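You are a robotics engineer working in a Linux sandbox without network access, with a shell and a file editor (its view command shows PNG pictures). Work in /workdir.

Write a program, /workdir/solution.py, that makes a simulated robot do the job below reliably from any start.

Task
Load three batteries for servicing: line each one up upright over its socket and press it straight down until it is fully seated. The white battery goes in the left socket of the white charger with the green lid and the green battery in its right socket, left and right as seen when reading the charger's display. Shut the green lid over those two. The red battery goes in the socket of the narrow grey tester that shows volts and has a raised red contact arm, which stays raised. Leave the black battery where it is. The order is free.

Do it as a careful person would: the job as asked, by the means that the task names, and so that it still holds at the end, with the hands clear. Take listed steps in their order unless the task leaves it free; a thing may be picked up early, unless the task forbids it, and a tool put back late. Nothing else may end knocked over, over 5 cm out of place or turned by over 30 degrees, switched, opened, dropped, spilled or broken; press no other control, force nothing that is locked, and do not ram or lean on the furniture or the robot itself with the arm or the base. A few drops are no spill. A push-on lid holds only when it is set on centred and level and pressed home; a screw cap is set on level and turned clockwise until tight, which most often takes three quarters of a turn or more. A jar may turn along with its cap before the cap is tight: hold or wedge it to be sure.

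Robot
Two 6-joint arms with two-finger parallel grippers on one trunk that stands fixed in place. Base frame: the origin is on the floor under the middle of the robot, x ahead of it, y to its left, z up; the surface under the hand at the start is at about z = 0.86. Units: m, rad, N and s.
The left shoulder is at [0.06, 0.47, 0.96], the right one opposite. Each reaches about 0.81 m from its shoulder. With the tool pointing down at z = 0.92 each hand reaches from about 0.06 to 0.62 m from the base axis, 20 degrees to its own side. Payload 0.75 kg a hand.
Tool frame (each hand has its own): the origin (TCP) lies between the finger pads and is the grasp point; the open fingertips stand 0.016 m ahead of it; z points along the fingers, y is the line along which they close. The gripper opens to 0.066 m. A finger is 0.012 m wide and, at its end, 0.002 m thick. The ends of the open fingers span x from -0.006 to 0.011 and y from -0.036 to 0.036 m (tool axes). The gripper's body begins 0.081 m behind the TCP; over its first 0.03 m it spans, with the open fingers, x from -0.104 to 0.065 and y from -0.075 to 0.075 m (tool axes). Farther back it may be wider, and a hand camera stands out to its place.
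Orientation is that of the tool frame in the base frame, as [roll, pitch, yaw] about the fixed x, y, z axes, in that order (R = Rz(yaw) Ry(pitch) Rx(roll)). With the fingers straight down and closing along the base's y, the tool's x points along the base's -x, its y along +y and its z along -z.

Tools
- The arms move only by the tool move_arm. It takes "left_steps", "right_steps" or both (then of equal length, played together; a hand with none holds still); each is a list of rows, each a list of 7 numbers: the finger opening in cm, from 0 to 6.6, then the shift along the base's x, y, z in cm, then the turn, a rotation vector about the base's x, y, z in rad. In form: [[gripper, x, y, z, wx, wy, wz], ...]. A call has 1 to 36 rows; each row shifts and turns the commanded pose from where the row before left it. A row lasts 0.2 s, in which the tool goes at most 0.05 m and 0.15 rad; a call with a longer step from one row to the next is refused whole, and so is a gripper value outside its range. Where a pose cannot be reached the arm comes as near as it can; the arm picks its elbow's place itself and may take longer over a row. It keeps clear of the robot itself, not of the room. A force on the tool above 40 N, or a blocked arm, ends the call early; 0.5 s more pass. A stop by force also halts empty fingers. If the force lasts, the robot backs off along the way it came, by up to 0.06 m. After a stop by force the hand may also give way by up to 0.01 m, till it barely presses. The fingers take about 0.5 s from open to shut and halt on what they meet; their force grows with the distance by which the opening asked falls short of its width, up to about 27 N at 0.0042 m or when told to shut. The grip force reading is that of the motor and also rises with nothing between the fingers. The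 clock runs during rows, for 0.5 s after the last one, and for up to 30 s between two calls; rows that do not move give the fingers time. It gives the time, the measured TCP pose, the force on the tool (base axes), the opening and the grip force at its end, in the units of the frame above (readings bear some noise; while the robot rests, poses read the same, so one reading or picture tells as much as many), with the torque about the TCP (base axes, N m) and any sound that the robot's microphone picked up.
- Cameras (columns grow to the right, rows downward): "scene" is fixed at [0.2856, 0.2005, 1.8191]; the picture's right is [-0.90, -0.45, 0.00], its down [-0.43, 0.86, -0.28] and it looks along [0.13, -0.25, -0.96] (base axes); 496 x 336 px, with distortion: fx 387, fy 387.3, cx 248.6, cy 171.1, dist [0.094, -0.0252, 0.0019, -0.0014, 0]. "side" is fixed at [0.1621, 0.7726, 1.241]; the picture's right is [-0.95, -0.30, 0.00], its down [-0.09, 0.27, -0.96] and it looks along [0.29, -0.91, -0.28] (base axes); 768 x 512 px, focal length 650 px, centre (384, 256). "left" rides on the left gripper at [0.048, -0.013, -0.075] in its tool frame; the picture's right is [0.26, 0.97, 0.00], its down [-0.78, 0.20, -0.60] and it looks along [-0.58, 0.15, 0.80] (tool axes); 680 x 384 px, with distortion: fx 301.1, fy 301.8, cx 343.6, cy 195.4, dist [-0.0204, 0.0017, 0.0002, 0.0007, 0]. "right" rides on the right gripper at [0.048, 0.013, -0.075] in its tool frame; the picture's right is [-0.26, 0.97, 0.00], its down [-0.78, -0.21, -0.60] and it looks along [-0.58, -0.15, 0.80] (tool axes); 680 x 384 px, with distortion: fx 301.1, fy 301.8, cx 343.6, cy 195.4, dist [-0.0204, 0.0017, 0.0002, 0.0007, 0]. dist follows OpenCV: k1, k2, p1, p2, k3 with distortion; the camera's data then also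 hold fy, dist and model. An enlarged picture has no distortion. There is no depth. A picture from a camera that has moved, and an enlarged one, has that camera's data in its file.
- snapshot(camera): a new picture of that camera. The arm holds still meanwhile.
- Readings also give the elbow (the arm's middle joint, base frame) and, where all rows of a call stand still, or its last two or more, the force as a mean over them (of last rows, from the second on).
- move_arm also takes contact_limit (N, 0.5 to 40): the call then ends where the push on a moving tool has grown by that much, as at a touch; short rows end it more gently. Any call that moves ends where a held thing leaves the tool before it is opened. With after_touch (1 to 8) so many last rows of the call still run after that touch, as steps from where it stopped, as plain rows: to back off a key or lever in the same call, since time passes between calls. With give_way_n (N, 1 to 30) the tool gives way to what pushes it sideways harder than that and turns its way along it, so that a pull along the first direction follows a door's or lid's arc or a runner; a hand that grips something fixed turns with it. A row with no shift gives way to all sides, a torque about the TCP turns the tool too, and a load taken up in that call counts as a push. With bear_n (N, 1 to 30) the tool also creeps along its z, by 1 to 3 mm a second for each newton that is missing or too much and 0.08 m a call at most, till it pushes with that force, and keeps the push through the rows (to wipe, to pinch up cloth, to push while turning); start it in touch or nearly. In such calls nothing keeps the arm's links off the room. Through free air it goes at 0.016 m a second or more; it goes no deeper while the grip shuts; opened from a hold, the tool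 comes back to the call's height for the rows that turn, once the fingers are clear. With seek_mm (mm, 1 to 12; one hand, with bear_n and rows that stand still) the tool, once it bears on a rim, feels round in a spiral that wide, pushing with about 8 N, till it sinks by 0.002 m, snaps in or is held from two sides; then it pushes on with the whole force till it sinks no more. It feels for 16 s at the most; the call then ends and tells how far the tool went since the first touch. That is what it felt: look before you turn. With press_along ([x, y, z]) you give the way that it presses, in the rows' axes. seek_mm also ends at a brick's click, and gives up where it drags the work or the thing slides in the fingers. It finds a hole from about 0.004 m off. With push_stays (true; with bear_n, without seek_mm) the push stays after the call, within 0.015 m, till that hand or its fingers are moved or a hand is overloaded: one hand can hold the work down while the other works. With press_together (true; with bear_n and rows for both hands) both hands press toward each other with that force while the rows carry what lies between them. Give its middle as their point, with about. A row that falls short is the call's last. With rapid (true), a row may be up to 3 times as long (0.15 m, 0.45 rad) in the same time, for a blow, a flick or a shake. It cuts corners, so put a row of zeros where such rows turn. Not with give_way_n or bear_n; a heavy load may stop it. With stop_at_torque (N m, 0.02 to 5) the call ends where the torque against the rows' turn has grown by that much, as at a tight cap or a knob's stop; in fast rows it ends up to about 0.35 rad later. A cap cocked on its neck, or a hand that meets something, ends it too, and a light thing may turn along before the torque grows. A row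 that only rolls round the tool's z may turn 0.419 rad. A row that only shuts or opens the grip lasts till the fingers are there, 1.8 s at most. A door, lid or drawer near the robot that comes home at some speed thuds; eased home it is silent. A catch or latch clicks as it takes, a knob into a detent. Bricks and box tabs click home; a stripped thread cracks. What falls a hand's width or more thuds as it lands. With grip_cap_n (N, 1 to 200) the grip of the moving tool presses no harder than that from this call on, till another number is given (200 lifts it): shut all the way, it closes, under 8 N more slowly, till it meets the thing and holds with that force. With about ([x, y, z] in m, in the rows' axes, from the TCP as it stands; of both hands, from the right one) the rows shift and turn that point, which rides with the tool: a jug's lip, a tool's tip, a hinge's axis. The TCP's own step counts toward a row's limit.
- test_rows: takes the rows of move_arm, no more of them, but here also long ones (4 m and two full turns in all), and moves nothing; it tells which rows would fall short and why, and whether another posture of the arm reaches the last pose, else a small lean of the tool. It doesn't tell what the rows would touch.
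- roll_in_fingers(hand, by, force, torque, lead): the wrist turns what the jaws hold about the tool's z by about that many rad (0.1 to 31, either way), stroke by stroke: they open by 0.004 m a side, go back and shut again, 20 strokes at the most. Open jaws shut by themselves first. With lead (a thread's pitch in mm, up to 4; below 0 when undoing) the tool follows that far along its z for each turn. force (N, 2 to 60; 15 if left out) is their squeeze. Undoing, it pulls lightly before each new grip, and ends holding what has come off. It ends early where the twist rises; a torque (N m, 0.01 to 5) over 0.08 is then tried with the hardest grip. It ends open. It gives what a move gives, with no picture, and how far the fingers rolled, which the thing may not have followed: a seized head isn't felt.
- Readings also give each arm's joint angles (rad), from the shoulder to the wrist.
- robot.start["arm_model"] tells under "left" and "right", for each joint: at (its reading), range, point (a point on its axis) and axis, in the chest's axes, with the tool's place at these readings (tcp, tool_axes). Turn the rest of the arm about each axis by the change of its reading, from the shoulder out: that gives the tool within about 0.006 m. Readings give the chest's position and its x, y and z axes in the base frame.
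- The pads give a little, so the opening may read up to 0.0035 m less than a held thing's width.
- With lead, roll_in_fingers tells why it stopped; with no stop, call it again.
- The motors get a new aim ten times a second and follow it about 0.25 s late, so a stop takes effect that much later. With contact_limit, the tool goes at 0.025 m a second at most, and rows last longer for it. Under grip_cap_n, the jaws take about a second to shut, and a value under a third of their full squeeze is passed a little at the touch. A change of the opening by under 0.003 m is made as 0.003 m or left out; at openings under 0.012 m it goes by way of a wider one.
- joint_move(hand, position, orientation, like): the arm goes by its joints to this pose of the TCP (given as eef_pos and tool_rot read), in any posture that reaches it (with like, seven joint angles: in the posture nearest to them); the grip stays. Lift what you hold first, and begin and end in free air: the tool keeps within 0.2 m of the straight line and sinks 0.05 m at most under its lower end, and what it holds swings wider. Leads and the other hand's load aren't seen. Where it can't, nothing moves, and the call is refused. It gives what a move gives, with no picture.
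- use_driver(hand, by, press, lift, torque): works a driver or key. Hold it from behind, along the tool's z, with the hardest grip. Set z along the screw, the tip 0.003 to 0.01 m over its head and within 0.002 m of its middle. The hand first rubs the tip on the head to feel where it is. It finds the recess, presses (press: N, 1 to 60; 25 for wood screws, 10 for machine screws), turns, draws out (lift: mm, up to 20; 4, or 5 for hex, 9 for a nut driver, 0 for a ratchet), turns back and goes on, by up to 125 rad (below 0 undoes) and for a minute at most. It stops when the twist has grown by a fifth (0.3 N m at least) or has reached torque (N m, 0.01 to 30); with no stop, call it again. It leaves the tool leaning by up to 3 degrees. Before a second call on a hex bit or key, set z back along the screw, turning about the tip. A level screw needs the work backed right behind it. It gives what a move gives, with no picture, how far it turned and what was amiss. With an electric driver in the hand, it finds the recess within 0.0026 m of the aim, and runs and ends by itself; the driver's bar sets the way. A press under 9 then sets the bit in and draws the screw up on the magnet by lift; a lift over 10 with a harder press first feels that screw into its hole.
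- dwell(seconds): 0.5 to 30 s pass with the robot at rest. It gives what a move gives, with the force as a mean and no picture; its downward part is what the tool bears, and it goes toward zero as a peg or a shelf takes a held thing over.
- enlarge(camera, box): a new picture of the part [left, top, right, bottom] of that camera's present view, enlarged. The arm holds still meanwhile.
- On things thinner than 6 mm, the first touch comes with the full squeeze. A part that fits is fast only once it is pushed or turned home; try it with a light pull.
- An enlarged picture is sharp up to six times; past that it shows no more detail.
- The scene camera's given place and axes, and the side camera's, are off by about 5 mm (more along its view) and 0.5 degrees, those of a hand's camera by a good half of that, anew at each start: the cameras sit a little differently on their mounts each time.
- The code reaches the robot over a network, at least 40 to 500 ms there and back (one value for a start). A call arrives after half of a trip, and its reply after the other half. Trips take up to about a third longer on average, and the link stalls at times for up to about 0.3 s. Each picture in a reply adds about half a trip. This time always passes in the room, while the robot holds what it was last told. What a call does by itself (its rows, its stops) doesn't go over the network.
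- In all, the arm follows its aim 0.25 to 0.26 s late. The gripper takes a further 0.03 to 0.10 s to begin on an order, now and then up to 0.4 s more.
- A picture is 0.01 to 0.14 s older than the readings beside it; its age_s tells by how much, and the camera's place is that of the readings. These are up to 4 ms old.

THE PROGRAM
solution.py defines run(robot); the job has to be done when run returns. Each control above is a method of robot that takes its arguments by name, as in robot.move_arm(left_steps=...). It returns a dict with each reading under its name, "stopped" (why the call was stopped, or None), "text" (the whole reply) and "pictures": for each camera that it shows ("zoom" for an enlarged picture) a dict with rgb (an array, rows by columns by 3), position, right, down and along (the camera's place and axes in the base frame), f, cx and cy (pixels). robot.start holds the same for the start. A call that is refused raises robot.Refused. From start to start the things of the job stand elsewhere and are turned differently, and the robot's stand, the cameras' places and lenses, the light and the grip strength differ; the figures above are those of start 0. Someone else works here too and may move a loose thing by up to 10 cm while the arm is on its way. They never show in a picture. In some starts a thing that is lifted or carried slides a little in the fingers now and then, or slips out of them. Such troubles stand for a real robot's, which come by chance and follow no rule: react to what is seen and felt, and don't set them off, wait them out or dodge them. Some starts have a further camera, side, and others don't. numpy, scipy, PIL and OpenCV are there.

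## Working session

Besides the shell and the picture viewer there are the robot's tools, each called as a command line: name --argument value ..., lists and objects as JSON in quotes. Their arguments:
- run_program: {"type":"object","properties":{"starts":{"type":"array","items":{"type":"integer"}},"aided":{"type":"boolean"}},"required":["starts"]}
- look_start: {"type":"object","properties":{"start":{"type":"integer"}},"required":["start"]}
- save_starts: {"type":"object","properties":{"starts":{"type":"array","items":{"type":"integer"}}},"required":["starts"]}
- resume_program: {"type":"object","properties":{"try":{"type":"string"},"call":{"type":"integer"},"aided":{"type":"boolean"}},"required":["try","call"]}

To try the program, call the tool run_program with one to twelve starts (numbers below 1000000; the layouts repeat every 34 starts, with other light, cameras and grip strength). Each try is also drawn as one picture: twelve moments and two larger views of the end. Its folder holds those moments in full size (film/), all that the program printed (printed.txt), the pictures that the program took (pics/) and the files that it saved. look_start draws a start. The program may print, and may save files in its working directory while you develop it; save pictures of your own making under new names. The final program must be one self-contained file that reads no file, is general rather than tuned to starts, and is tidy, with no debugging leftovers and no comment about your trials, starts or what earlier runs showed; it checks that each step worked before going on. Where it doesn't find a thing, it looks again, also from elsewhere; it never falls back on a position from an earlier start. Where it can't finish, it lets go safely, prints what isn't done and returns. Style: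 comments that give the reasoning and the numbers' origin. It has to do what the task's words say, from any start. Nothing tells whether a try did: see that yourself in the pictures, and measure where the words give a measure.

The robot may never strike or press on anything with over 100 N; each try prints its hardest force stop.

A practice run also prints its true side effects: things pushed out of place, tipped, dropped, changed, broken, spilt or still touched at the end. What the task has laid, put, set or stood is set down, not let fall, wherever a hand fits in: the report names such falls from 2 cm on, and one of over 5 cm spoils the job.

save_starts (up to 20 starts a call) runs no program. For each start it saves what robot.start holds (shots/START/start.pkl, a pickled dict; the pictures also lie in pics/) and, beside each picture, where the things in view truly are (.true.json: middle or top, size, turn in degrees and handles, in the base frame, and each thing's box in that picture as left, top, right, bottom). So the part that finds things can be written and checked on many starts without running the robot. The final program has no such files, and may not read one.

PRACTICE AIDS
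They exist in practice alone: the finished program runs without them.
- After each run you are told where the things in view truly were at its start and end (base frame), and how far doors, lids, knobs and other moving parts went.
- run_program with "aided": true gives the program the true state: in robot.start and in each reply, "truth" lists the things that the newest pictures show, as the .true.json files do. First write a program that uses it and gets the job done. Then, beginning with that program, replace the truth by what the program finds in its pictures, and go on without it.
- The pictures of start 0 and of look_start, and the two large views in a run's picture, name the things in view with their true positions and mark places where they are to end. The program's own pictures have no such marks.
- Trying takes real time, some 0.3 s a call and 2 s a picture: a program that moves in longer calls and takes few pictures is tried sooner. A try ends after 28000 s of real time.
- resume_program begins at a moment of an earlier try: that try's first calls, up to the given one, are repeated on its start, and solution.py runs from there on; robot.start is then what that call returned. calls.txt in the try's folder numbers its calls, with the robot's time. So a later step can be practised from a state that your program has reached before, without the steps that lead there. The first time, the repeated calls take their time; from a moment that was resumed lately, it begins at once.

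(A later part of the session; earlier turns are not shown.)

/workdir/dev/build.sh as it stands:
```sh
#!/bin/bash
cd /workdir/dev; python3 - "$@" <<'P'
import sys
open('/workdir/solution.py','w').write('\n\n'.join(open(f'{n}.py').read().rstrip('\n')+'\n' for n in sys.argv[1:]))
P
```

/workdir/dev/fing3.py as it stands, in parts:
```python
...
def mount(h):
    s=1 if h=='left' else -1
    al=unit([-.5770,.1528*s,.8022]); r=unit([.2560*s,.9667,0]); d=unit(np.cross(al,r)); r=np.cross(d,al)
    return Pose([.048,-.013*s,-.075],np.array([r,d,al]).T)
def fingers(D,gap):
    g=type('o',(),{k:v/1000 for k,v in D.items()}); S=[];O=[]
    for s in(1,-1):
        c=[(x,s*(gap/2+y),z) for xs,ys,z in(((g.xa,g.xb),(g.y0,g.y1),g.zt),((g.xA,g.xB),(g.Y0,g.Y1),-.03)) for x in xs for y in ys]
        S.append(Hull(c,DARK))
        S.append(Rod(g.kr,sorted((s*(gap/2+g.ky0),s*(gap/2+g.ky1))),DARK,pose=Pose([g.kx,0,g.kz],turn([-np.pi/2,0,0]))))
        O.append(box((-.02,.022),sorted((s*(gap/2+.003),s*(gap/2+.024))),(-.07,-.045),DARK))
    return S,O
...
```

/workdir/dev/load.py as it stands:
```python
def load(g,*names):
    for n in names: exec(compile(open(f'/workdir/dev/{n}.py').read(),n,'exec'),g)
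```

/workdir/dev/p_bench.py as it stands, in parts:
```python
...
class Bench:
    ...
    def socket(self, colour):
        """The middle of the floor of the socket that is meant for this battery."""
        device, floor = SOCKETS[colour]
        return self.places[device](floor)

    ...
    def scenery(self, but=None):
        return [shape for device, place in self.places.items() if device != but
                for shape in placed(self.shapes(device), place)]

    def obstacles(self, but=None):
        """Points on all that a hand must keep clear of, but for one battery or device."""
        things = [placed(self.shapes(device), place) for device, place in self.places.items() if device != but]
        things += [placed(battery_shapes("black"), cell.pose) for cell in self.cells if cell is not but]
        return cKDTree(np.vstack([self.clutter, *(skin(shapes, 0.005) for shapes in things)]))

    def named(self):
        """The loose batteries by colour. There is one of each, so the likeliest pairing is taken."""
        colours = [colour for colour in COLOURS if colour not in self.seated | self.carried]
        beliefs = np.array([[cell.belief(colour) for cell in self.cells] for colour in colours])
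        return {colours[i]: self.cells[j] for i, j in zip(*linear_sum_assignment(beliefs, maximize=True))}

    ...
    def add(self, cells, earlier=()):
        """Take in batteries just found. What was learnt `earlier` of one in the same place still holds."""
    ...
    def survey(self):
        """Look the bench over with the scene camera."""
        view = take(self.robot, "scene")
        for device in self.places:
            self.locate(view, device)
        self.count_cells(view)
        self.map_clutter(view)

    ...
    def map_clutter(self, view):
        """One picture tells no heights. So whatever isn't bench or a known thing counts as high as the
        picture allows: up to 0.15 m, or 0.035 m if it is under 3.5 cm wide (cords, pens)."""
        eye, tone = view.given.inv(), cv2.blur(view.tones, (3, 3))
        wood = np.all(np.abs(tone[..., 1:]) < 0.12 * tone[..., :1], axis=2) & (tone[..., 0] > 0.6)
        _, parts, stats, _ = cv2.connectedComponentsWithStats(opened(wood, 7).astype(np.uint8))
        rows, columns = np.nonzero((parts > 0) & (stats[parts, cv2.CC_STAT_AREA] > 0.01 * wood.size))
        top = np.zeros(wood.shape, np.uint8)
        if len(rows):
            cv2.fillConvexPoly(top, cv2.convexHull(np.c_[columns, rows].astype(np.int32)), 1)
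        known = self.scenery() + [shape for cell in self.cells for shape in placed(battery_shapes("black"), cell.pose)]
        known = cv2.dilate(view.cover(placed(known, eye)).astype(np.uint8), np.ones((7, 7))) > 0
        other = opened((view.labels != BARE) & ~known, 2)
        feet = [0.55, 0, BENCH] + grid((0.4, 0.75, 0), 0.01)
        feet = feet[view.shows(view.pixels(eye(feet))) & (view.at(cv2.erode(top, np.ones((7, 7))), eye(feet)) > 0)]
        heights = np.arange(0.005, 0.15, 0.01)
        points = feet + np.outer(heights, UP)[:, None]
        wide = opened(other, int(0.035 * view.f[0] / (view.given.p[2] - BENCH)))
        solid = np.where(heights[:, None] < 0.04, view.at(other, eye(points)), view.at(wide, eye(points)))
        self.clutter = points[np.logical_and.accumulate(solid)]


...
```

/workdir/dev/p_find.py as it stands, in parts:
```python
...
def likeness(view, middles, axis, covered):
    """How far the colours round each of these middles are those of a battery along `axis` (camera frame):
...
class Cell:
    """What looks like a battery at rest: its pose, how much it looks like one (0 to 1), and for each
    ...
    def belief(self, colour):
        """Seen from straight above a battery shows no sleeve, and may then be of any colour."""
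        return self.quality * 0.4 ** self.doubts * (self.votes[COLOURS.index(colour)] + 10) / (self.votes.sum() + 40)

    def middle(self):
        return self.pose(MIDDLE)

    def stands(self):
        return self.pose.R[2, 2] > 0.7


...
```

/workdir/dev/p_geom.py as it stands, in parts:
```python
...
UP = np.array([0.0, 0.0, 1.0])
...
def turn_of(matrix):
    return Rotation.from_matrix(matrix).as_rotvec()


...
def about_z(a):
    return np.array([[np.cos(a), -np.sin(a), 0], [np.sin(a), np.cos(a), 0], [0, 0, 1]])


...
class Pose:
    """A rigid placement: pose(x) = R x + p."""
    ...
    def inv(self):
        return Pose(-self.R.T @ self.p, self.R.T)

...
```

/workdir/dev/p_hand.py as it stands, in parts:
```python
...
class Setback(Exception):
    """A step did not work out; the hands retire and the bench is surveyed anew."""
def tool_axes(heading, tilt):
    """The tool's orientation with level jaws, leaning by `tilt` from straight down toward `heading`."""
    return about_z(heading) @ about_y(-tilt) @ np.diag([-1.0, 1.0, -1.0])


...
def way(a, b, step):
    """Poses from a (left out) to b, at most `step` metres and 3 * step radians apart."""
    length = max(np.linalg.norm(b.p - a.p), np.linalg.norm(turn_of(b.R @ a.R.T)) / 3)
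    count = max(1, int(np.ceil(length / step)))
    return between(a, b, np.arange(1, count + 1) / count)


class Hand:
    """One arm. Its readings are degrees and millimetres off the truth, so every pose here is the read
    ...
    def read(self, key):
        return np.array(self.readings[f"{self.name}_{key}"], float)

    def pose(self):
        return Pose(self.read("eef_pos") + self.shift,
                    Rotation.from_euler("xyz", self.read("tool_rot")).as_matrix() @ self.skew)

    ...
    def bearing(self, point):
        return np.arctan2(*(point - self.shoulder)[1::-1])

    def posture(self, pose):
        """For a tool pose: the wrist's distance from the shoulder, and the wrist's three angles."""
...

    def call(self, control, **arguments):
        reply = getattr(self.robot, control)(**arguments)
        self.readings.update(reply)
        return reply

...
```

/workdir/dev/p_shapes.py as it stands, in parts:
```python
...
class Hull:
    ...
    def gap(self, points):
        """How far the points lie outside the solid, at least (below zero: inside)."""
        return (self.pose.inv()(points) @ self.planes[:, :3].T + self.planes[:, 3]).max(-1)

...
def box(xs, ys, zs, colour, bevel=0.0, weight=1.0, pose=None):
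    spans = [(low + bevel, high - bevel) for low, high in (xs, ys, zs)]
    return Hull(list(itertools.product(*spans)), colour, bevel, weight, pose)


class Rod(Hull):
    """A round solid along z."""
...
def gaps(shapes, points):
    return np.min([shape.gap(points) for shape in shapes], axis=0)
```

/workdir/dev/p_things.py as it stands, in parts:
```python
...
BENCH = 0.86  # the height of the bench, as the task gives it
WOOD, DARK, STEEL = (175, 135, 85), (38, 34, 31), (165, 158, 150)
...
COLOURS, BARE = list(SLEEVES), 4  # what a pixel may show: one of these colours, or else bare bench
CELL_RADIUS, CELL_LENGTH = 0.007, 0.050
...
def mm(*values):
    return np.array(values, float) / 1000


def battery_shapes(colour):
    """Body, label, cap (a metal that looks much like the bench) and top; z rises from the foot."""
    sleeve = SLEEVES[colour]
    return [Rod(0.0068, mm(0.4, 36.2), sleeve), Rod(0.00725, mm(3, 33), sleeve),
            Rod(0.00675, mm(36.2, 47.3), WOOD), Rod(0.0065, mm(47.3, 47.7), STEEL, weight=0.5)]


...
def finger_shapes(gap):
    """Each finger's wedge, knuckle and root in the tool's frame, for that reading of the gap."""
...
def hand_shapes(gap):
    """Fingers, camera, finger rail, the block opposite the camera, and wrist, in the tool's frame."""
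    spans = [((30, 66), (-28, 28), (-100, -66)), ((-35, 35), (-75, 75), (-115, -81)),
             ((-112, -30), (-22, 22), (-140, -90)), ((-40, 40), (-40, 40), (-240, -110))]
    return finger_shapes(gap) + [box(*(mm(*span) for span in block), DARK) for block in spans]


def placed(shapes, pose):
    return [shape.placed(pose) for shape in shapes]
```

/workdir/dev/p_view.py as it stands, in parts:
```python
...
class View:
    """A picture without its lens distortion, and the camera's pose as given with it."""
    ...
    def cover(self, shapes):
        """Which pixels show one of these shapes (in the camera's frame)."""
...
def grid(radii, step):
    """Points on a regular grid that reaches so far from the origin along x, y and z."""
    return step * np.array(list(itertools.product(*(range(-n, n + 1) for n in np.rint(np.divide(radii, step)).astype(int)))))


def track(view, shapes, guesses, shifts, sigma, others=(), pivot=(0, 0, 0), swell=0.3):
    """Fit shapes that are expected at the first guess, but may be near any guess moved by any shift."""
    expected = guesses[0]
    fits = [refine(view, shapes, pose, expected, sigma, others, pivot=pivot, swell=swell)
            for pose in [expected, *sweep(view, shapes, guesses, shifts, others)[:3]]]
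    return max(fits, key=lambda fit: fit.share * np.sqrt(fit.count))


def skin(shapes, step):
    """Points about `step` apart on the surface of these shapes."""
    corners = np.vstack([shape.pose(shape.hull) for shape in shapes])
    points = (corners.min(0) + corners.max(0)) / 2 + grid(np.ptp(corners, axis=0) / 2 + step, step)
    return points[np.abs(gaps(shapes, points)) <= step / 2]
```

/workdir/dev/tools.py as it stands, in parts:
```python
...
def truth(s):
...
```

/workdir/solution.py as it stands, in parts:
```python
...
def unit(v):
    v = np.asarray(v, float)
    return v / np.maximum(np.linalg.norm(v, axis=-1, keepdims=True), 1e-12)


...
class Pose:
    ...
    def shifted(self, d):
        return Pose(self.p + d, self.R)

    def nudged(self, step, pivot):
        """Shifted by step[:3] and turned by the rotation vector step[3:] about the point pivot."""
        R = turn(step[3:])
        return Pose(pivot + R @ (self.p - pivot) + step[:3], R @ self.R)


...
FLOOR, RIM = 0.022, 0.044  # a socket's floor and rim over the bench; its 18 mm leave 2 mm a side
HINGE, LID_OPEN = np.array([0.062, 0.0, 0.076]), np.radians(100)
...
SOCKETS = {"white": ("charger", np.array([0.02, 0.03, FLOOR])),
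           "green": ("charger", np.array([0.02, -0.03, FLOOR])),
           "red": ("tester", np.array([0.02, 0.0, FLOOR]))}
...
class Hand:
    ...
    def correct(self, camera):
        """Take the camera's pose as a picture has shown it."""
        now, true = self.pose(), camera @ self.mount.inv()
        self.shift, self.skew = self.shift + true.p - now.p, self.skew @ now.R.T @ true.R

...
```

View /tmp/m.png

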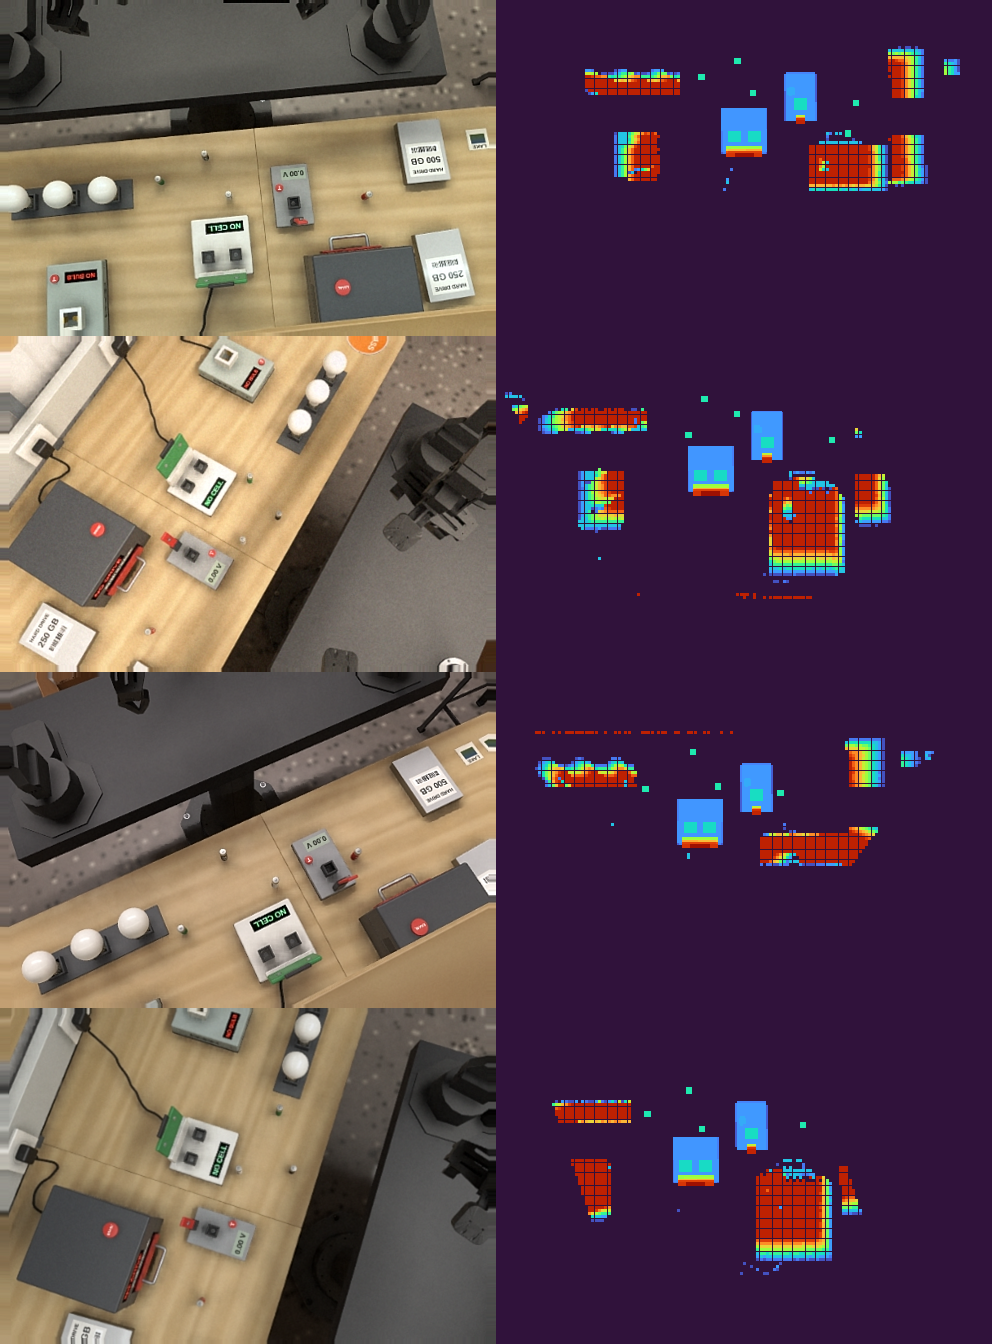

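```bash
cd /workdir/dev; sed -i 's/cv2.erode(top, np.ones((7, 7)))/cv2.erode(top, np.ones((17, 17)))/' p_bench.py
python3 - <<'E'
s=open('p_hand.py').read()
a=s.index('    def call(self'); 
s=s[:a]+'''    def strain(self, poses):
        """A cost that grows as the worst of these poses nears the arm's limits: 0.606 m of reach, a
        straight wrist (where the forearm would whirl), and the ends of the wrist's joints."""
        span, roll, bend, twist = np.array([self.posture(pose) for pose in poses]).T
        nearness = [(span - 0.57) / 0.015, (0.24 - span) / 0.03, (0.45 - bend) / 0.15, (bend - 1.9) / 0.15,
                    (np.abs(roll) - 1.3) / 0.6, (np.abs(twist) - 1.6) / 0.8]
        worst = np.max(nearness, axis=1).clip(0)
        return np.inf if worst.max() > 1.9 else np.sum(worst ** 2)

    def follow(self, poses, still=1):
        """Play rows through these poses, counted from where the hand is; False if it fell short."""
        poses = [self.pose(), *poses]
        grip = float(np.clip(100 * self.opening, 0, 6.6))
        rows = [[grip, *(100 * (b.p - a.p)).tolist(), *turn_of(b.R @ a.R.T).tolist()]
                for a, b in zip(poses, poses[1:])] + [[grip, 0, 0, 0, 0, 0, 0]] * still
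        for first in range(0, len(rows), 36):
            reply = self.robot.move_arm(**{f"{self.name}_steps": rows[first:first + 36]})
            self.readings.update(reply)
            if self.held and self.read("finger_gap") < CELL_RADIUS:
                self.held = None
                raise Setback(f"the battery has slipped out of the {self.name} hand")
            if reply["stopped"]:
                raise Setback(f"the {self.name} arm was stopped: {reply['stopped']}")
            if any("out of reach" in key for key in reply):
                return False
        return True

    def glide(self, *targets, step=0.01):
        poses = [self.pose(), *targets]
        return self.follow([pose for a, b in zip(poses, poses[1:]) for pose in way(a, b, step)])

    def settle(self, target, near, step=0.008, tries=6):
        """Go until the readings are within `near` of the target. Friction leaves the joints short of
        their aim, so what is missing is asked for again."""
        for left in range(tries, -1, -1):
            now = self.pose()
            if np.all(np.abs(target.p - now.p) <= near) and np.linalg.norm(turn_of(target.R @ now.R.T)) < 0.03:
                return True
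            if left:
                self.glide(target, step=step)
        return False

    def set_fingers(self, opening):
        self.opening = opening
        self.follow([], still=4)

    def look(self):
        return take(self.robot, self.name)

    def own_shapes(self, colour=None):
        """The fingers, and the battery of this colour between them, in the camera's frame."""
        shapes = finger_shapes(self.read("finger_gap"))
        return placed(shapes + (placed(battery_shapes(colour), self.held) if colour else []), self.mount.inv())

    def find_mount(self, view):
        """The camera sits some 2 mm and 0.3 degrees off its given place; the open fingers show how."""
        fit = track(view, finger_shapes(self.read("finger_gap")), [self.mount.inv()], grid([0.005] * 3, 0.00125),
                    [0.002] * 3 + [0.005] * 3, pivot=self.mount.p)
        if fit.share > 0.4:
            self.mount = fit.pose.inv()


def take(robot, camera, box=None):
    reply = robot.snapshot(camera=camera) if box is None else robot.enlarge(camera=camera, box=[int(n) for n in box])
    return View(reply["pictures"][camera if box is None else "zoom"])
'''
open('p_hand.py','w').write(s)
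E
cat > p_plan.py <<'E'
# ----------------------------------------------------------------------------------------------
# Planning. The charger is too far off for an upright hand, so a battery is gripped with the tool
# leaning, and keeps that lean until it is in its socket. It is round, so the heading is free at
# either end.
# ----------------------------------------------------------------------------------------------
PAD = mm(2, 0, 8)  # the middle of the pads, in the tool's frame
GRIP_HEIGHT = 0.043  # over the foot: the fingertips then stay 8 mm over the rim of the socket
OPENING = 0.04  # 13 mm of room on either side of a battery
HAND_POINTS = skin(hand_shapes(OPENING), 0.014)
# The ways in, as (back, up) from the end; from each station the camera, which rides behind the
# fingers and looks ahead, still has the battery's foot or the socket in view.
TO_BATTERY = mm((70, 45), (25, 18), (0, 0))
TO_SOCKET = mm((60, 40), (25, 34), (0, 30), (0, 0))


def grip_at(lean):
    """A battery's pose in the tool's frame when the tool leans so far from the battery's axis."""
    R = tool_axes(0, lean)
    return Pose(GRIP_HEIGHT * UP - R @ PAD, R).inv()


def stations(foot, heading, held, offsets):
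    """The tool's poses that put a held battery upright at these offsets from `foot`."""
    return [Pose(foot + about_z(heading) @ [-back, 0, up], about_z(heading)) @ held.inv() for back, up in offsets]


def crowding(obstacles, poses, margin=0.025, points=HAND_POINTS):
    """A cost that grows as the hand comes within `margin` of anything, in the worst of these poses."""
    distances, _ = obstacles.query([pose(points) for pose in poses], distance_upper_bound=margin)
    return 3 * np.max(np.sum((1 - distances / margin).clip(0) ** 2, axis=1))


def best_heading(hand, obstacles, foot, held, offsets):
    """The cost and heading of the best way in to a battery or socket at `foot`."""
    options = []
    for off in np.radians(np.arange(-100, 101, 10)):
        heading = hand.bearing(foot) + off
        poses = stations(foot, heading, held, offsets)
        cost = hand.strain(poses) + 0.3 * off ** 2 + 0.1 * heading ** 2
        options.append((cost + crowding(obstacles, poses) if np.isfinite(cost) else cost, heading))
    return min(options)


def plan_load(bench, hands, colour, cell):
    """The hand, grip and heading with which to pick this battery up."""
    at_battery, at_socket = bench.obstacles(but=cell), bench.obstacles(but=cell)
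    options = []
    for hand, lean in itertools.product(hands, np.radians(np.arange(15, 56, 5))):
        put, _ = best_heading(hand, at_socket, bench.socket(colour), grip_at(lean), TO_SOCKET)
        if np.isfinite(put):
            fetch, heading = best_heading(hand, at_battery, cell.pose.p, grip_at(lean), TO_BATTERY)
            # The more the tool leans, the less the camera sees of the socket.
            options.append((put + fetch + 4 * lean ** 2, hand, grip_at(lean), heading))
    cost, *plan = min(options, key=lambda option: option[0], default=[np.inf])
    if not np.isfinite(cost):
        raise Setback(f"no hand can take the {colour} battery to its socket")
    return plan


def route(hand, obstacles, target):
    """Up, across and down to the target, no higher than it takes to pass everything with room to spare."""
    start, options = hand.pose(), []
    points = np.vstack([HAND_POINTS, hand.held(np.outer(mm(0, 12, 24), UP))]) if hand.held else HAND_POINTS
    for height in BENCH + np.arange(0.11, 0.28, 0.02):
        corners = [Pose([*pose.p[:2], max(pose.p[2], height)], pose.R) for pose in (start, target)]
        across = way(*corners, 0.02)
        options.append((crowding(obstacles, across, 0.045, points) + 10 * height, [*corners, target]))
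    return min(options, key=lambda option: option[0])[1]
E
cat > t_plan.py <<'E'
import sys,time; sys.path.insert(0,'/workdir/dev')
from load import load; load(globals(),'p_head','p_geom','p_shapes','p_view','p_things','p_hand','p_find','p_bench','p_plan','tools')
print(len(HAND_POINTS))
st=pickle.load(open('shots/0/start.pkl','rb')); H=[Hand(None,st,n) for n in('left','right')]
for h in H: print(h.posture(h.pose()),st[h.name+'_joint angles'])
for s in map(int,sys.argv[1:]):
    T=truth(s); B=Bench(None); c=T['charger']; B.places=dict(charger=Pose(c),tester=Pose(T['tester']))
    B.cells=[Cell(Pose(T[k]),1,np.eye(4)[i]*300) for i,k in enumerate(COLOURS)]
    blocks=[box((-.177,-.107),(-.48,-.195),(0,.15),DARK),box((.04,.3),(.17,.42),(0,.15),DARK),box((-.245,-.1),(.435,.535),(0,.15),DARK)]
    true=[Rod(.029,(.05,.11),DARK,pose=Pose(c+[-.142,y,0])) for y in(-.24,-.335)]
    B.clutter=np.vstack([(lambda P:P[b.gap(P)<.001])(b.middle()+grid((.15,.15,.08),.01))+c for b in blocks])
    out=[]; t=time.time()
    for col in('white','green','red'):
        cell=B.named()[col]; hand,held,hd=plan_load(B,H,col,cell); O=B.obstacles(but=cell)
        lean=np.degrees(np.arccos(-held.R[2,2])); P=stations(cell.pose.p,hd,held,TO_BATTERY)
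        fine=skin(hand_shapes(.04),.004); known=B.scenery()+true+[x for k in B.cells if k is not cell for x in placed(battery_shapes('black'),k.pose)]
        cl=min(gaps(known,p(fine)).min() for p in P)
        put,h2=best_heading(hand,O,B.socket(col),held,TO_SOCKET); Q=stations(B.socket(col),h2,held,TO_SOCKET)
        out.append(f"{col[0]}:{hand.name[0]} l{lean:.0f} h{np.degrees(hd):.0f} cr{crowding(O,P):.1f} st{hand.strain(P):.1f} cl{cl*1000:.0f} | h{np.degrees(h2):.0f} cr{crowding(O,Q):.1f} sp{max(hand.posture(q)[0] for q in Q):.3f}")
        B.cells.remove(cell); B.seated.add(col)
    print(s,c[:2],' ;; '.join(out),round(time.time()-t))
E
cd ..; (python3 dev/t_plan.py $(seq 0 16) > /tmp/a.txt &  python3 dev/t_plan.py $(seq 17 33) > /tmp/b.txt; wait); cat /tmp/a.txt; tail -n +4 /tmp/b.txt
```

```text
576
(np.float64(0.5511977455415629), np.float64(-0.0008097429073196859), np.float64(1.8488952012012954), np.float64(-1.0484092912690097)) [1.047, 0.253, 0.0, 1.054, 0.002, 1.848, 1.045]
(np.float64(0.541398735558833), np.float64(-0.0010671454845929708), np.float64(1.825550872853174), np.float64(1.04122354374551)) [1.044, 0.201, 0.0, 1.127, 0.0, 1.826, 1.042]
0 [0.55 0.  ] w:l l45 h-8 cr0.1 st0.0 cl20 | h-11 cr0.9 sp0.571 ;; g:r l50 h-54 cr1.3 st0.5 cl35 | h11 cr0.8 sp0.558 ;; r:l l15 h-13 cr0.0 st0.0 cl51 | h-6 cr0.6 sp0.504 9
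1 [0.55 0.  ] w:l l45 h-30 cr0.0 st0.0 cl32 | h-11 cr0.9 sp0.571 ;; g:r l45 h-4 cr0.0 st0.1 cl37 | h11 cr0.9 sp0.571 ;; r:l l15 h2 cr0.0 st0.0 cl76 | h-6 cr0.6 sp0.504 8
2 [ 0.55 -0.1 ] w:r l35 h44 cr0.0 st0.0 cl20 | h8 cr0.9 sp0.574 ;; g:r l25 h18 cr0.0 st0.0 cl30 | h4 cr0.7 sp0.571 ;; r:l l20 h53 cr0.0 st0.1 cl70 | h-4 cr0.5 sp0.556 7
3 [ 0.55 -0.05] w:r l45 h11 cr0.1 st0.0 cl21 | h11 cr1.0 sp0.577 ;; g:r l35 h-25 cr0.0 st0.0 cl31 | h7 cr0.8 sp0.568 ;; r:l l15 h-21 cr0.0 st0.0 cl36 | h-10 cr0.6 sp0.532 7
4 [ 0.55 -0.15] w:r l25 h36 cr0.0 st0.0 cl24 | h4 cr0.7 sp0.576 ;; g:r l20 h-16 cr0.0 st0.0 cl31 | h-0 cr0.7 sp0.561 ;; r:l l25 h-42 cr0.0 st0.0 cl31 | h-18 cr0.6 sp0.567 8
5 [0.55 0.  ] w:l l45 h-18 cr0.1 st0.0 cl21 | h-11 cr0.9 sp0.571 ;; g:r l40 h-27 cr0.3 st0.1 cl11 | h21 cr1.8 sp0.573 ;; r:l l15 h-36 cr0.1 st0.0 cl23 | h-6 cr0.6 sp0.504 10
6 [ 0.55 -0.15] w:r l25 h40 cr0.0 st0.0 cl25 | h4 cr0.7 sp0.576 ;; g:r l15 h59 cr0.1 st0.0 cl16 | h-0 cr0.7 sp0.577 ;; r:l l30 h50 cr0.0 st0.1 cl69 | h-8 cr0.5 sp0.563 8
7 [ 0.55 -0.05] w:r l45 h69 cr0.0 st0.0 cl24 | h11 cr1.0 sp0.577 ;; g:r l55 h-70 cr14.0 st0.7 cl19 | h7 cr0.6 sp0.516 ;; r:l l15 h-24 cr0.0 st0.0 cl25 | h-10 cr0.6 sp0.532 9
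8 [ 0.55 -0.1 ] w:r l35 h17 cr0.0 st0.0 cl24 | h8 cr0.9 sp0.574 ;; g:r l25 h-58 cr0.3 st0.3 cl40 | h4 cr0.7 sp0.571 ;; r:l l15 h-56 cr0.0 st0.0 cl19 | h-4 cr0.6 sp0.569 11
9 [ 0.55 -0.05] w:r l45 h28 cr0.0 st0.0 cl14 | h11 cr1.0 sp0.577 ;; g:r l35 h22 cr0.0 st0.0 cl23 | h7 cr0.8 sp0.568 ;; r:l l20 h66 cr0.1 st0.3 cl77 | h-10 cr0.6 sp0.517 7
10 [ 0.55 -0.05] w:r l45 h76 cr0.1 st0.1 cl13 | h11 cr1.0 sp0.577 ;; g:r l45 h-65 cr4.3 st0.6 cl23 | h7 cr0.7 sp0.540 ;; r:l l15 h-26 cr0.0 st0.0 cl46 | h-10 cr0.6 sp0.532 8
11 [ 0.6  -0.15] w:r l40 h21 cr0.0 st0.0 cl18 | h2 cr0.6 sp0.571 ;; g:r l30 h-81 cr0.4 st0.3 cl35 | h7 cr0.8 sp0.564 ;; r:l l35 h-60 cr0.3 st0.0 cl18 | h-14 cr0.5 sp0.570 8
12 [ 0.55 -0.05] w:r l45 h39 cr0.0 st0.0 cl26 | h11 cr1.0 sp0.577 ;; g:r l35 h1 cr0.0 st0.0 cl38 | h7 cr0.8 sp0.568 ;; r:l l15 h-21 cr0.0 st0.0 cl31 | h-10 cr0.6 sp0.532 9
13 [ 0.6  -0.15] w:r l40 h7 cr0.0 st0.0 cl17 | h2 cr0.6 sp0.571 ;; g:r l30 h-47 cr0.2 st0.1 cl38 | h7 cr0.8 sp0.564 ;; r:l l35 h-4 cr0.0 st0.0 cl68 | h-14 cr0.5 sp0.570 9
14 [ 0.55 -0.1 ] w:r l35 h69 cr0.0 st0.0 cl21 | h8 cr0.9 sp0.574 ;; g:r l25 h-44 cr0.1 st0.2 cl10 | h4 cr0.7 sp0.571 ;; r:l l15 h-25 cr0.0 st0.0 cl40 | h-4 cr0.6 sp0.569 8
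15 [ 0.55 -0.15] w:r l25 h42 cr0.0 st0.0 cl28 | h4 cr0.7 sp0.576 ;; g:r l15 h23 cr0.0 st0.0 cl37 | h-0 cr0.7 sp0.577 ;; r:l l30 h50 cr0.0 st0.1 cl69 | h-8 cr0.5 sp0.563 9
16 [0.55 0.  ] w:l l45 h-72 cr0.0 st0.0 cl26 | h-11 cr0.9 sp0.571 ;; g:r l40 h-27 cr0.4 st0.1 cl11 | h21 cr1.8 sp0.573 ;; r:l l15 h-45 cr0.0 st0.0 cl18 | h-6 cr0.6 sp0.504 8
17 [ 0.55 -0.1 ] w:r l35 h41 cr0.0 st0.0 cl20 | h8 cr0.9 sp0.574 ;; g:r l25 h-24 cr0.0 st0.0 cl13 | h4 cr0.7 sp0.571 ;; r:l l15 h-4 cr0.0 st0.0 cl68 | h-4 cr0.6 sp0.569 9
18 [ 0.55 -0.05] w:r l45 h75 cr0.0 st0.0 cl21 | h11 cr1.0 sp0.577 ;; g:r l35 h-37 cr0.1 st0.0 cl37 | h7 cr0.8 sp0.568 ;; r:l l15 h6 cr0.1 st0.0 cl78 | h-10 cr0.6 sp0.532 8
19 [ 0.55 -0.05] w:r l45 h-13 cr0.1 st0.0 cl19 | h11 cr1.0 sp0.577 ;; g:r l35 h27 cr0.0 st0.0 cl21 | h7 cr0.8 sp0.568 ;; r:l l15 h53 cr0.1 st0.1 cl69 | h-10 cr0.6 sp0.532 6
20 [ 0.55 -0.05] w:r l45 h24 cr0.0 st0.0 cl19 | h11 cr1.0 sp0.577 ;; g:r l35 h-32 cr0.2 st0.1 cl31 | h7 cr0.8 sp0.568 ;; r:l l15 h-22 cr0.0 st0.0 cl36 | h-10 cr0.6 sp0.532 7
21 [ 0.55 -0.1 ] w:r l35 h57 cr0.0 st0.0 cl20 | h8 cr0.9 sp0.574 ;; g:r l25 h3 cr0.0 st0.0 cl14 | h4 cr0.7 sp0.571 ;; r:l l15 h-10 cr0.0 st0.0 cl66 | h-4 cr0.6 sp0.569 8
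22 [ 0.55 -0.15] w:r l25 h40 cr0.0 st0.0 cl25 | h4 cr0.7 sp0.576 ;; g:r l20 h-32 cr0.0 st0.0 cl31 | h-0 cr0.7 sp0.561 ;; r:l l25 h-40 cr0.0 st0.0 cl21 | h-18 cr0.6 sp0.567 10
23 [ 0.55 -0.15] w:r l25 h42 cr0.0 st0.0 cl28 | h4 cr0.7 sp0.576 ;; g:r l20 h-31 cr0.0 st0.0 cl32 | h-0 cr0.7 sp0.561 ;; r:l l25 h27 cr0.1 st0.0 cl72 | h-18 cr0.6 sp0.567 8
24 [ 0.55 -0.15] w:r l25 h33 cr0.0 st0.0 cl26 | h4 cr0.7 sp0.576 ;; g:r l20 h-7 cr0.0 st0.0 cl38 | h-0 cr0.7 sp0.561 ;; r:l l25 h22 cr0.0 st0.0 cl72 | h-18 cr0.6 sp0.567 9
25 [ 0.55 -0.1 ] w:r l35 h63 cr0.0 st0.0 cl18 | h8 cr0.9 sp0.574 ;; g:r l25 h-38 cr0.2 st0.0 cl19 | h4 cr0.7 sp0.571 ;; r:l l15 h-29 cr0.0 st0.0 cl36 | h-4 cr0.6 sp0.569 10
26 [ 0.55 -0.15] w:r l25 h50 cr0.0 st0.0 cl15 | h4 cr0.7 sp0.576 ;; g:r l15 h49 cr0.1 st0.0 cl16 | h-0 cr0.7 sp0.577 ;; r:l l25 h29 cr0.0 st0.0 cl71 | h-18 cr0.6 sp0.567 9
27 [ 0.55 -0.15] w:r l25 h35 cr0.0 st0.0 cl31 | h4 cr0.7 sp0.576 ;; g:r l20 h-64 cr0.0 st0.2 cl44 | h-0 cr0.7 sp0.561 ;; r:l l25 h-30 cr0.0 st0.0 cl38 | h-18 cr0.6 sp0.567 9
28 [ 0.6 -0.1] w:r l45 h17 cr0.0 st0.0 cl22 | h16 cr1.3 sp0.572 ;; g:r l35 h26 cr0.0 st0.0 cl28 | h11 cr1.0 sp0.571 ;; r:l l25 h74 cr0.0 st0.4 cl79 | h-11 cr0.5 sp0.568 7
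29 [ 0.55 -0.1 ] w:r l35 h38 cr0.0 st0.0 cl20 | h8 cr0.9 sp0.574 ;; g:r l50 h-75 cr4.0 st0.6 cl26 | h4 cr0.6 sp0.500 ;; r:l l15 h-39 cr0.0 st0.0 cl24 | h-4 cr0.6 sp0.569 9
30 [ 0.55 -0.2 ] w:r l20 h83 cr0.5 st0.0 cl15 | h0 cr0.6 sp0.566 ;; g:r l15 h-9 cr0.1 st0.0 cl24 | h5 cr0.7 sp0.551 ;; r:l l35 h29 cr0.0 st0.1 cl65 | h-21 cr0.7 sp0.573 9
31 [ 0.55 -0.1 ] w:r l35 h41 cr0.0 st0.0 cl20 | h8 cr0.9 sp0.574 ;; g:r l25 h5 cr0.0 st0.0 cl27 | h4 cr0.7 sp0.571 ;; r:l l15 h2 cr0.0 st0.0 cl78 | h-4 cr0.6 sp0.569 8
32 [ 0.55 -0.1 ] w:r l35 h41 cr0.0 st0.0 cl20 | h8 cr0.9 sp0.574 ;; g:r l25 h-29 cr0.0 st0.0 cl29 | h4 cr0.7 sp0.571 ;; r:l l15 h-25 cr0.0 st0.0 cl46 | h-4 cr0.6 sp0.569 9
33 [ 0.55 -0.1 ] w:r l35 h8 cr0.0 st0.0 cl22 | h8 cr0.9 sp0.574 ;; g:r l25 h-37 cr0.0 st0.0 cl33 | h4 cr0.7 sp0.571 ;; r:l l15 h-1 cr0.0 st0.0 cl70 | h-4 cr0.6 sp0.569 8
```

```bash
cd /workdir/dev; python3 - <<'E'
s=open('p_plan.py').read()
s=s.replace('''    at_battery, at_socket = bench.obstacles(but=cell), bench.obstacles(but=cell)
    options = []
''','''    obstacles, options = bench.obstacles(but=cell), []
''').replace('at_socket','obstacles').replace('at_battery','obstacles')
s=s.replace("put + fetch + 4 * lean ** 2,","put + fetch + 4 * lean ** 2 + 60 * max(0, lean - np.pi / 4),")
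s+='''

# The lid is so light that it slams as soon as it is tipped past the vertical. So the open hand takes
# its side edge between the fingers, askew: the rear finger tips it, and the front one bears it down.
# The way of the front fingertip, from the hinge in the charger's axes, for a hand coming from the right:
LID_WAY = mm((-8, 9, 36),  # 12 mm before the open lid; the rear fingertip is 10 mm in behind its edge
             (-30, 13, 36),  # the lid tips over and leans on the front finger
             (-54, 4, 36),
             (-64, -10, 22),  # the rear finger is out of the lid's way again
             (-67, -10, 4),
             (-66, -10, -12))  # 17 mm before the batteries; the tab slides off as the hand draws back


def lid_poses(charger, heading, lean):
    """The tool's poses for shutting the lid: a place to look from, the way of the lid, and the way out."""
    side, R = np.sign(heading), tool_axes(heading, lean)
    tips = HINGE + LID_WAY * [1, side, 1]
    back = about_z(heading) @ [-1, 0, 0]
    tips = [tips[0] + 0.07 * back + 0.02 * UP, tips[0] + 0.035 * back, *tips, tips[-1] + 0.04 * back]
    return [charger @ Pose(tip - R @ mm(2, 34 * side, 20), R) for tip in tips]


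def plan_lid(bench, hands):
    obstacles, options = bench.obstacles(but="charger"), []
    for hand, heading, lean in itertools.product(hands, np.radians([-48, -42, -36, 36, 42, 48]),
                                                 np.radians(np.arange(40, 66, 5))):
        poses = lid_poses(bench.places["charger"], heading, lean)
        options.append((hand.strain(poses) + crowding(obstacles, poses) + 30 * (abs(heading) - np.radians(42)) ** 2
                        + 10 * (lean - np.radians(50)) ** 2, hand, poses))
    cost, *plan = min(options, key=lambda option: option[0])
    if not np.isfinite(cost):
        raise Setback("no hand reaches the lid")
    return plan
'''
open('p_plan.py','w').write(s)
E
cat > p_job.py <<'E'
# ----------------------------------------------------------------------------------------------
# The job
# ----------------------------------------------------------------------------------------------
class Job:
    def __init__(self, robot):
        readings = dict(robot.start)
        self.hands = [Hand(robot, readings, name) for name in ("left", "right")]
        self.bench = Bench(robot)

    # Seeing from a hand ---------------------------------------------------------------------------

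    def sight(self, hand, view, device, spread, angle, colour=None):
        """Correct the hand's pose by a device in its picture, if that shows within about `spread` metres
        and `angle` radians of where it should. `colour` is that of the battery in the hand."""
        bench, eye = self.bench, hand.camera().inv()
        expected, pivot = eye @ bench.places[device], bench.places[device].inv()(hand.pose().p)
        others = placed(bench.scenery(but=device), eye) + hand.own_shapes(colour)
        # A hand that is turned off its reading sees everything shifted, and rolled about the line of sight.
        guesses = [expected.nudged(np.r_[0, 0, 0, unit(expected.p) * roll], expected.p)
                   for roll in angle * np.array([0, -1, 1, -2, 2])]
        radius = 2 * (spread + angle * np.linalg.norm(expected.p))
        shifts = grid((radius, radius, 2 * spread), radius / 12)
        fit = track(view, bench.shapes(device), guesses, shifts, [spread] * 3 + [angle] * 3, others, pivot)
        if fit.share < 0.45 or fit.count < 25:
            raise Setback(f"the {device} is not where it was")
        hand.correct(bench.places[device] @ fit.pose.inv())

    def view_from_above(self, hand, spot):
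        """A picture from 0.21 m up that has the spot between the open fingers."""
        heading = 0.6 * hand.bearing(spot)
        poses = [Pose(spot + about_z(heading) @ [-back, 0, 0.21], tool_axes(heading, lean))
                 for back, lean in ((0.135, 0.26), (0.17, 0.4), (0.21, 0.55))]
        self.travel(hand, next((pose for pose in poses if hand.strain([pose]) < 1), poses[-1]))
        return hand.look()

    def calibrate(self, hand, device):
        """Find the camera's place on the hand, and by how much the hand's readings are off."""
        if not hand.calibrated:
            view = self.view_from_above(hand, self.bench.places[device].p)
            hand.find_mount(view)
            self.sight(hand, view, device, 0.008, 0.05)
            hand.calibrated = True

    def sight_battery(self, hand, colour, cell, spread):
        """Correct the hand's position by the battery that it is about to grip, and check its colour."""
        view, camera = hand.look(), hand.camera()
        eye = camera.inv()
        others = placed(self.bench.scenery(), eye) + hand.own_shapes()
        fit = track(view, battery_shapes(colour), [eye @ cell.pose], grid([2.5 * spread] * 3, spread / 3),
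                    [spread] * 3 + [0.015, 0.015, FIXED], others, MIDDLE, swell=1.0)
        _, votes = likeness(view, fit.pose(MIDDLE)[None], fit.pose.R[:, 2], view.cover(others))
        cell.votes = cell.votes + votes[0]
        if fit.share < 0.4 or fit.count < 15 or COLOURS[votes[0].argmax()] != colour:
            cell.doubts += 1
            raise Setback(f"the {colour} battery is not where it was")
        hand.shift = hand.shift + cell.middle() - (camera @ fit.pose)(MIDDLE)

    def sight_load(self, hand, view, colour):
        """Measure how the battery lies in the fingers. It can only slide and pivot between the pads."""
        tool = hand.mount.inv()
        others = placed(self.bench.scenery(), hand.camera().inv()) + hand.own_shapes()
        guesses = [tool @ hand.held.nudged([0, 0, 0, 0, pitch, 0], PAD) for pitch in (0, -0.1, 0.1, -0.25, 0.25)]
        fit = track(view, battery_shapes(colour), guesses, grid((0.01, 0, 0.01), 0.001) @ tool.R.T,
                    (0.002, 0.001, 0.004, 0.015, 0.03, FIXED), others, GRIP_HEIGHT * UP, swell=1.5)
        if fit.share > 0.4 and fit.count >= 15:
            hand.held = hand.mount @ fit.pose

    # Moving ---------------------------------------------------------------------------------------

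    def travel(self, hand, target):
        above, beyond, _ = route(hand, self.bench.obstacles(), target)
        # Friction can leave a rising hand 3 cm short, so the height is checked before it moves across.
        hand.settle(above, (0.02, 0.02, 0.01), step=0.015)
        hand.glide(beyond, step=0.025 if hand.held else 0.04)
        hand.settle(target, 0.006, step=0.012)

    def retire(self):
        """Take both hands straight up and out of the scene camera's way."""
        for hand in self.hands:
            now = hand.pose()
            if np.linalg.norm(now.p - hand.parking.p) > 0.05:
                hand.settle(Pose([*now.p[:2], max(now.p[2], BENCH + 0.13)], now.R), (0.02, 0.02, 0.01), step=0.015)
                hand.opening = 0.066
                hand.glide(Pose([*hand.pose().p[:2], max(now.p[2], BENCH + 0.2)], now.R), hand.parking, step=0.04)

    # Steps ----------------------------------------------------------------------------------------

    def pick(self, hand, colour, cell, held, heading):
        first, *rest = stations(cell.pose.p, heading, held, TO_BATTERY)
        hand.opening = OPENING
        self.travel(hand, first)
        self.sight_battery(hand, colour, cell, 0.008)
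        for pose, near in zip(rest, (0.003, 0.0012)):
            hand.settle(pose, (near, near, 0.003))
            self.sight_battery(hand, colour, cell, 0.003)
        if not hand.settle(rest[-1], (0.0015, 0.0015, 0.003)):
            raise Setback(f"the hand does not get to the {colour} battery")
        hand.set_fingers(0)
        # The pads give, so that a battery of 14 mm reads as 12.
        if not 0.009 < hand.read("finger_gap") < 0.016:
            hand.set_fingers(OPENING)
            raise Setback(f"the fingers missed the {colour} battery")
        hand.held = hand.pose().inv() @ Pose(cell.pose.p, about_z(heading))
        hand.held.p[1] += PAD[1] - hand.held(GRIP_HEIGHT * UP)[1]  # the jaws have centred it
        self.bench.cells.remove(cell)
        self.bench.carried.add(colour)
        hand.settle(hand.pose().shifted(0.05 * UP), (0.01, 0.01, 0.012))
        self.sight_load(hand, hand.look(), colour)

    def lower(self, hand, goal, guided):
        """Lower the hand toward its goal in steps of 3 mm until it pushes with about 8 N, steering it
        until it is `guided` metres over the goal. Gives how far above the goal it has stopped."""
        free, owed = 12.0, 0.0
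        for _ in range(40):
            before = hand.pose()
            steer = before.p[2] - goal.p[2] > guided
            hand.follow([Pose([*(goal if steer else before).p[:2], before.p[2] - 0.003], goal.R if steer else before.R)])
            sunk, push = before.p[2] - hand.pose().p[2], hand.read("contact_force")[2]
            # The force reading is mostly friction, so the push counts from its value at the last free step.
            free, owed = (push, 0.0) if sunk > 0.002 else (free, owed + 0.003 - sunk)
            if push > min(free + 8, 28) and owed > 0.004 or hand.pose().p[2] < goal.p[2] - 0.008:
                break
        height = hand.pose().p[2] - goal.p[2]
        hand.follow([hand.pose().shifted(owed * UP)])
        return height

    def insert(self, hand, colour):
        device, socket = SOCKETS[colour][0], self.bench.socket(colour)
        _, heading = best_heading(hand, self.bench.obstacles(), socket, hand.held, TO_SOCKET)

        def station(k, aside=(0, 0, 0)):
            return stations(socket + about_z(heading) @ aside, heading, hand.held, TO_SOCKET)[k]

        def look(spread, angle):
            view = hand.look()
            self.sight(hand, view, device, spread, angle, colour)
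            self.sight_load(hand, view, colour)

        self.travel(hand, station(0))
        look(0.005, 0.02)
        hand.settle(station(1), 0.003)
        look(0.002, 0.01)
        # The camera judges distance worst, so after a landing on the rim, nearer and farther come first.
        for aside in mm((0, 0, 0), (0, 0, 0), (-2.5, 0, 0), (2.5, 0, 0), (0, -2, 0), (0, 2, 0)):
            hand.settle(station(2, aside), (0.0015, 0.0015, 0.003))
            look(0.001, 0.005)
            hand.settle(station(2, aside), (0.001, 0.001, 0.004))
            if self.lower(hand, station(3, aside), RIM - FLOOR - 0.003) < 0.006:
                break
            hand.settle(hand.pose().shifted(0.012 * UP), (0.01, 0.01, 0.004))
        else:
            raise Setback(f"the {colour} battery does not go into its socket")
        way_out = [station(1), station(0)]
        hand.held = None
        hand.set_fingers(0.034)
        self.bench.carried.remove(colour)
        self.bench.seated.add(colour)
        hand.glide(*way_out)

    def load(self, colour):
        cell = self.bench.named().get(colour)
        if cell is None:
            raise Setback(f"the {colour} battery is not to be seen")
        hand, held, heading = plan_load(self.bench, self.hands, colour, cell)
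        self.calibrate(hand, SOCKETS[colour][0])
        self.pick(hand, colour, cell, held, heading)
        self.insert(hand, colour)

    def shut_lid(self):
        hand, (first, second, *rest) = plan_lid(self.bench, self.hands)
        self.calibrate(hand, "charger")
        self.travel(hand, first)
        self.sight(hand, hand.look(), "charger", 0.005, 0.02)
        hand.settle(second, 0.003)
        self.sight(hand, hand.look(), "charger", 0.002, 0.01)
        hand.settle(second, 0.003)
        for pose in rest:
            hand.settle(pose, (0.003, 0.003, 0.004), step=0.005, tries=3)

    def run(self):
        for _ in range(8):
            try:
                self.retire()
                self.bench.survey()
                left = [colour for colour in SOCKETS if colour not in self.bench.seated]
                if left:
                    self.load(left[0])
                elif self.bench.lid > 0.1:
                    self.shut_lid()
                else:
                    return
            except Setback as reason:
                print(reason)
                if any(hand.held for hand in self.hands) or self.bench.carried:
                    return


def run(robot):
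    Job(robot).run()
E
cat > p_debug.py <<'E'
import pickle, time, traceback
np.set_printoptions(precision=1,suppress=True,linewidth=220)
DBG=dict(n=0,truth={},robot=None,log=open('log.txt','w'),fits=[])
def say(*a): print(f"[{DBG['n']}]",*a,file=DBG['log'],flush=True)
class Spy:
    def __init__(s,r): s.r=r; s.start=r.start; s.Refused=r.Refused; s.note(r.start)
    def note(s,rep):
        T=rep.get('truth')
        if T: DBG['truth']=T['things'] if isinstance(T,dict) else T
    def __getattr__(s,k):
        def f(**a):
            rep=getattr(s.r,k)(**a); DBG['n']+=1; s.note(rep)
            odd=[x for x in rep if x not in s.start and x not in('stopped','text','pictures','truth')]
            if rep['stopped'] or odd: say('!!',k,rep['stopped'],{x:rep[x] for x in odd})
            return rep
        return f
def T_():
    out=[]
    for t in DBG['truth']:
        if 'batter' in t['name'] and ('rechargeable' in t['name'] or 'alkaline' in t['name']): out.append(t)
    return out
def true_near(p):
    c=[(np.linalg.norm(np.array(t['centre'])-p),i,t) for i,t in enumerate(T_()) if 'centre' in t]
    return min(c)[2] if c else None
def true_well(p):
    c=[np.array(t['top']) for t in DBG['truth'] if 'well' in t['name'] and 'top' in t]
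    return min(c,key=lambda w:np.linalg.norm(w-p)) if c else None
_track=track
def track(*a,**k):
    f=_track(*a,**k); DBG['fits'].append(f"{f.share:.2f}/{f.count}"); return f
def fits():
    s=' '.join(DBG['fits']); DBG['fits'].clear(); return s
def wrap(cls,name,after):
    f=getattr(cls,name)
    def g(self,*a,**k):
        hand=a[0] if a and isinstance(a[0],Hand) else self if isinstance(self,Hand) else None
        before=(hand.pose(),hand.held,hand.mount) if hand else None
        try: r=f(self,*a,**k)
        except Setback as e: say(name,'SETBACK',e,fits()); raise
        after(self,before,r,*a,**k); return r
    setattr(cls,name,g)
def dpose(a,b): return f"d={(b.p-a.p)*1000} r={np.degrees(turn_of(b.R@a.R.T))}"
def load_state(job,hand,colour):
    B=hand.pose()@hand.held; s=job.bench.socket(colour); t=true_near(B(MIDDLE)); w=true_well(s)
    out=f"est mid-sock {(B(MIDDLE)-s)*1000} lean {np.degrees(B.R[:2,2])}"
    if t and w is not None: out+=f" true {(np.array(t['centre'])-w)*1000} { {k:v for k,v in t.items() if 'tilt' in k or 'lean' in k or 'axis' in k} }"
    return out
wrap(Job,'sight',lambda s,b,r,hand,view,dev,*a,**k: say('sight',hand.name,dev,fits(),dpose(b[0],hand.pose())))
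wrap(Hand,'find_mount',lambda s,b,r,view: say('mount',s.name,fits(),dpose(b[2],s.mount)))
wrap(Job,'sight_battery',lambda s,b,r,hand,col,cell,sp: say('battery',col,fits(),(hand.pose().p-b[0].p)*1000,'pad-axis',(hand.pose()(PAD)-cell.pose.p)*1000))
wrap(Job,'sight_load',lambda s,b,r,hand,view,col: say('load',col,fits(),dpose(b[1],hand.held),load_state(s,hand,col)))
wrap(Bench,'survey',lambda s,b,r: say('survey',{d:(p.p[:2]*1000,round(np.degrees(turn_of(p.R)[2]),1)) for d,p in s.places.items()},'lid',round(np.degrees(s.lid)),{c:(k.pose.p[:2]*1000,round(float(k.belief(c)),2),'' if k.stands() else 'LYING') for c,k in s.named().items()},len(s.cells)))
wrap(Job,'lower',lambda s,b,r,hand,*a: say('lowered to',round(r*1000,1),' '.join(DBG.pop('steps',[]))))
_settle=Hand.settle
def settle(s,target,near,**k):
    n=DBG['n']; r=_settle(s,target,near,**k)
    if np.min(near)<.0045 or not r: say('  settle',r,DBG['n']-n,dpose(target,s.pose()))
    return r
Hand.settle=settle
_lower=Job.lower
def lower(s,hand,goal,g):
    f=hand.follow; DBG['steps']=[]
    def follow(*a,**k):
        r=f(*a,**k); d=(hand.pose().p-goal.p)*1000; DBG['steps'].append(f"({d[0]:.1f},{d[1]:.1f},{d[2]:.1f}|{hand.read('contact_force')[2]:.0f})"); return r
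    hand.follow=follow
    try: return _lower(s,hand,goal,g)
    finally: del hand.follow
Job.lower=lower
_plan=plan_load
def plan_load(b,h,c,cell):
    r=_plan(b,h,c,cell); say('plan',c,r[0].name,'lean',round(np.degrees(np.arccos(-r[1].R[2,2]))),'heading',round(np.degrees(r[2]))); return r
_take=take
def take(robot,camera,box=None):
    v=_take(robot,camera,box); j=DBG.get('job')
    if j and camera!='scene':
        h=[h for h in j.hands if h.name==camera][0]
        DBG.setdefault('states',{})[DBG['n']]=dict(hand=camera,pose=(h.pose().p,h.pose().R),mount=(h.mount.p,h.mount.R),held=h.held and (h.held.p,h.held.R),gap=float(h.read('finger_gap')),places={d:(p.p,p.R) for d,p in j.bench.places.items()},cells={c:(k.pose.p,k.pose.R) for c,k in j.bench.named().items()},seated=set(j.bench.seated),carried=set(j.bench.carried),truth=DBG['truth'])
    return v
def run(robot):
    j=DBG['job']=Job(Spy(robot))
    try: j.run()
    except Exception: print(traceback.format_exc())
    pickle.dump(DBG.get('states'),open('states.pkl','wb')); say('end')
E
cat > mk.sh <<'E'
#!/bin/bash
/workdir/dev/build.sh p_head p_geom p_shapes p_view p_things p_hand p_find p_bench p_plan p_job "$@"; python3 -c "import ast;ast.parse(open('/workdir/solution.py').read())"; python3 -m pyflakes /workdir/solution.py 2>/dev/null | head
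E
chmod +x mk.sh; ./mk.sh p_debug; wc ../solution.py
```

```text
 1261  7849 66134 ../solution.py
```

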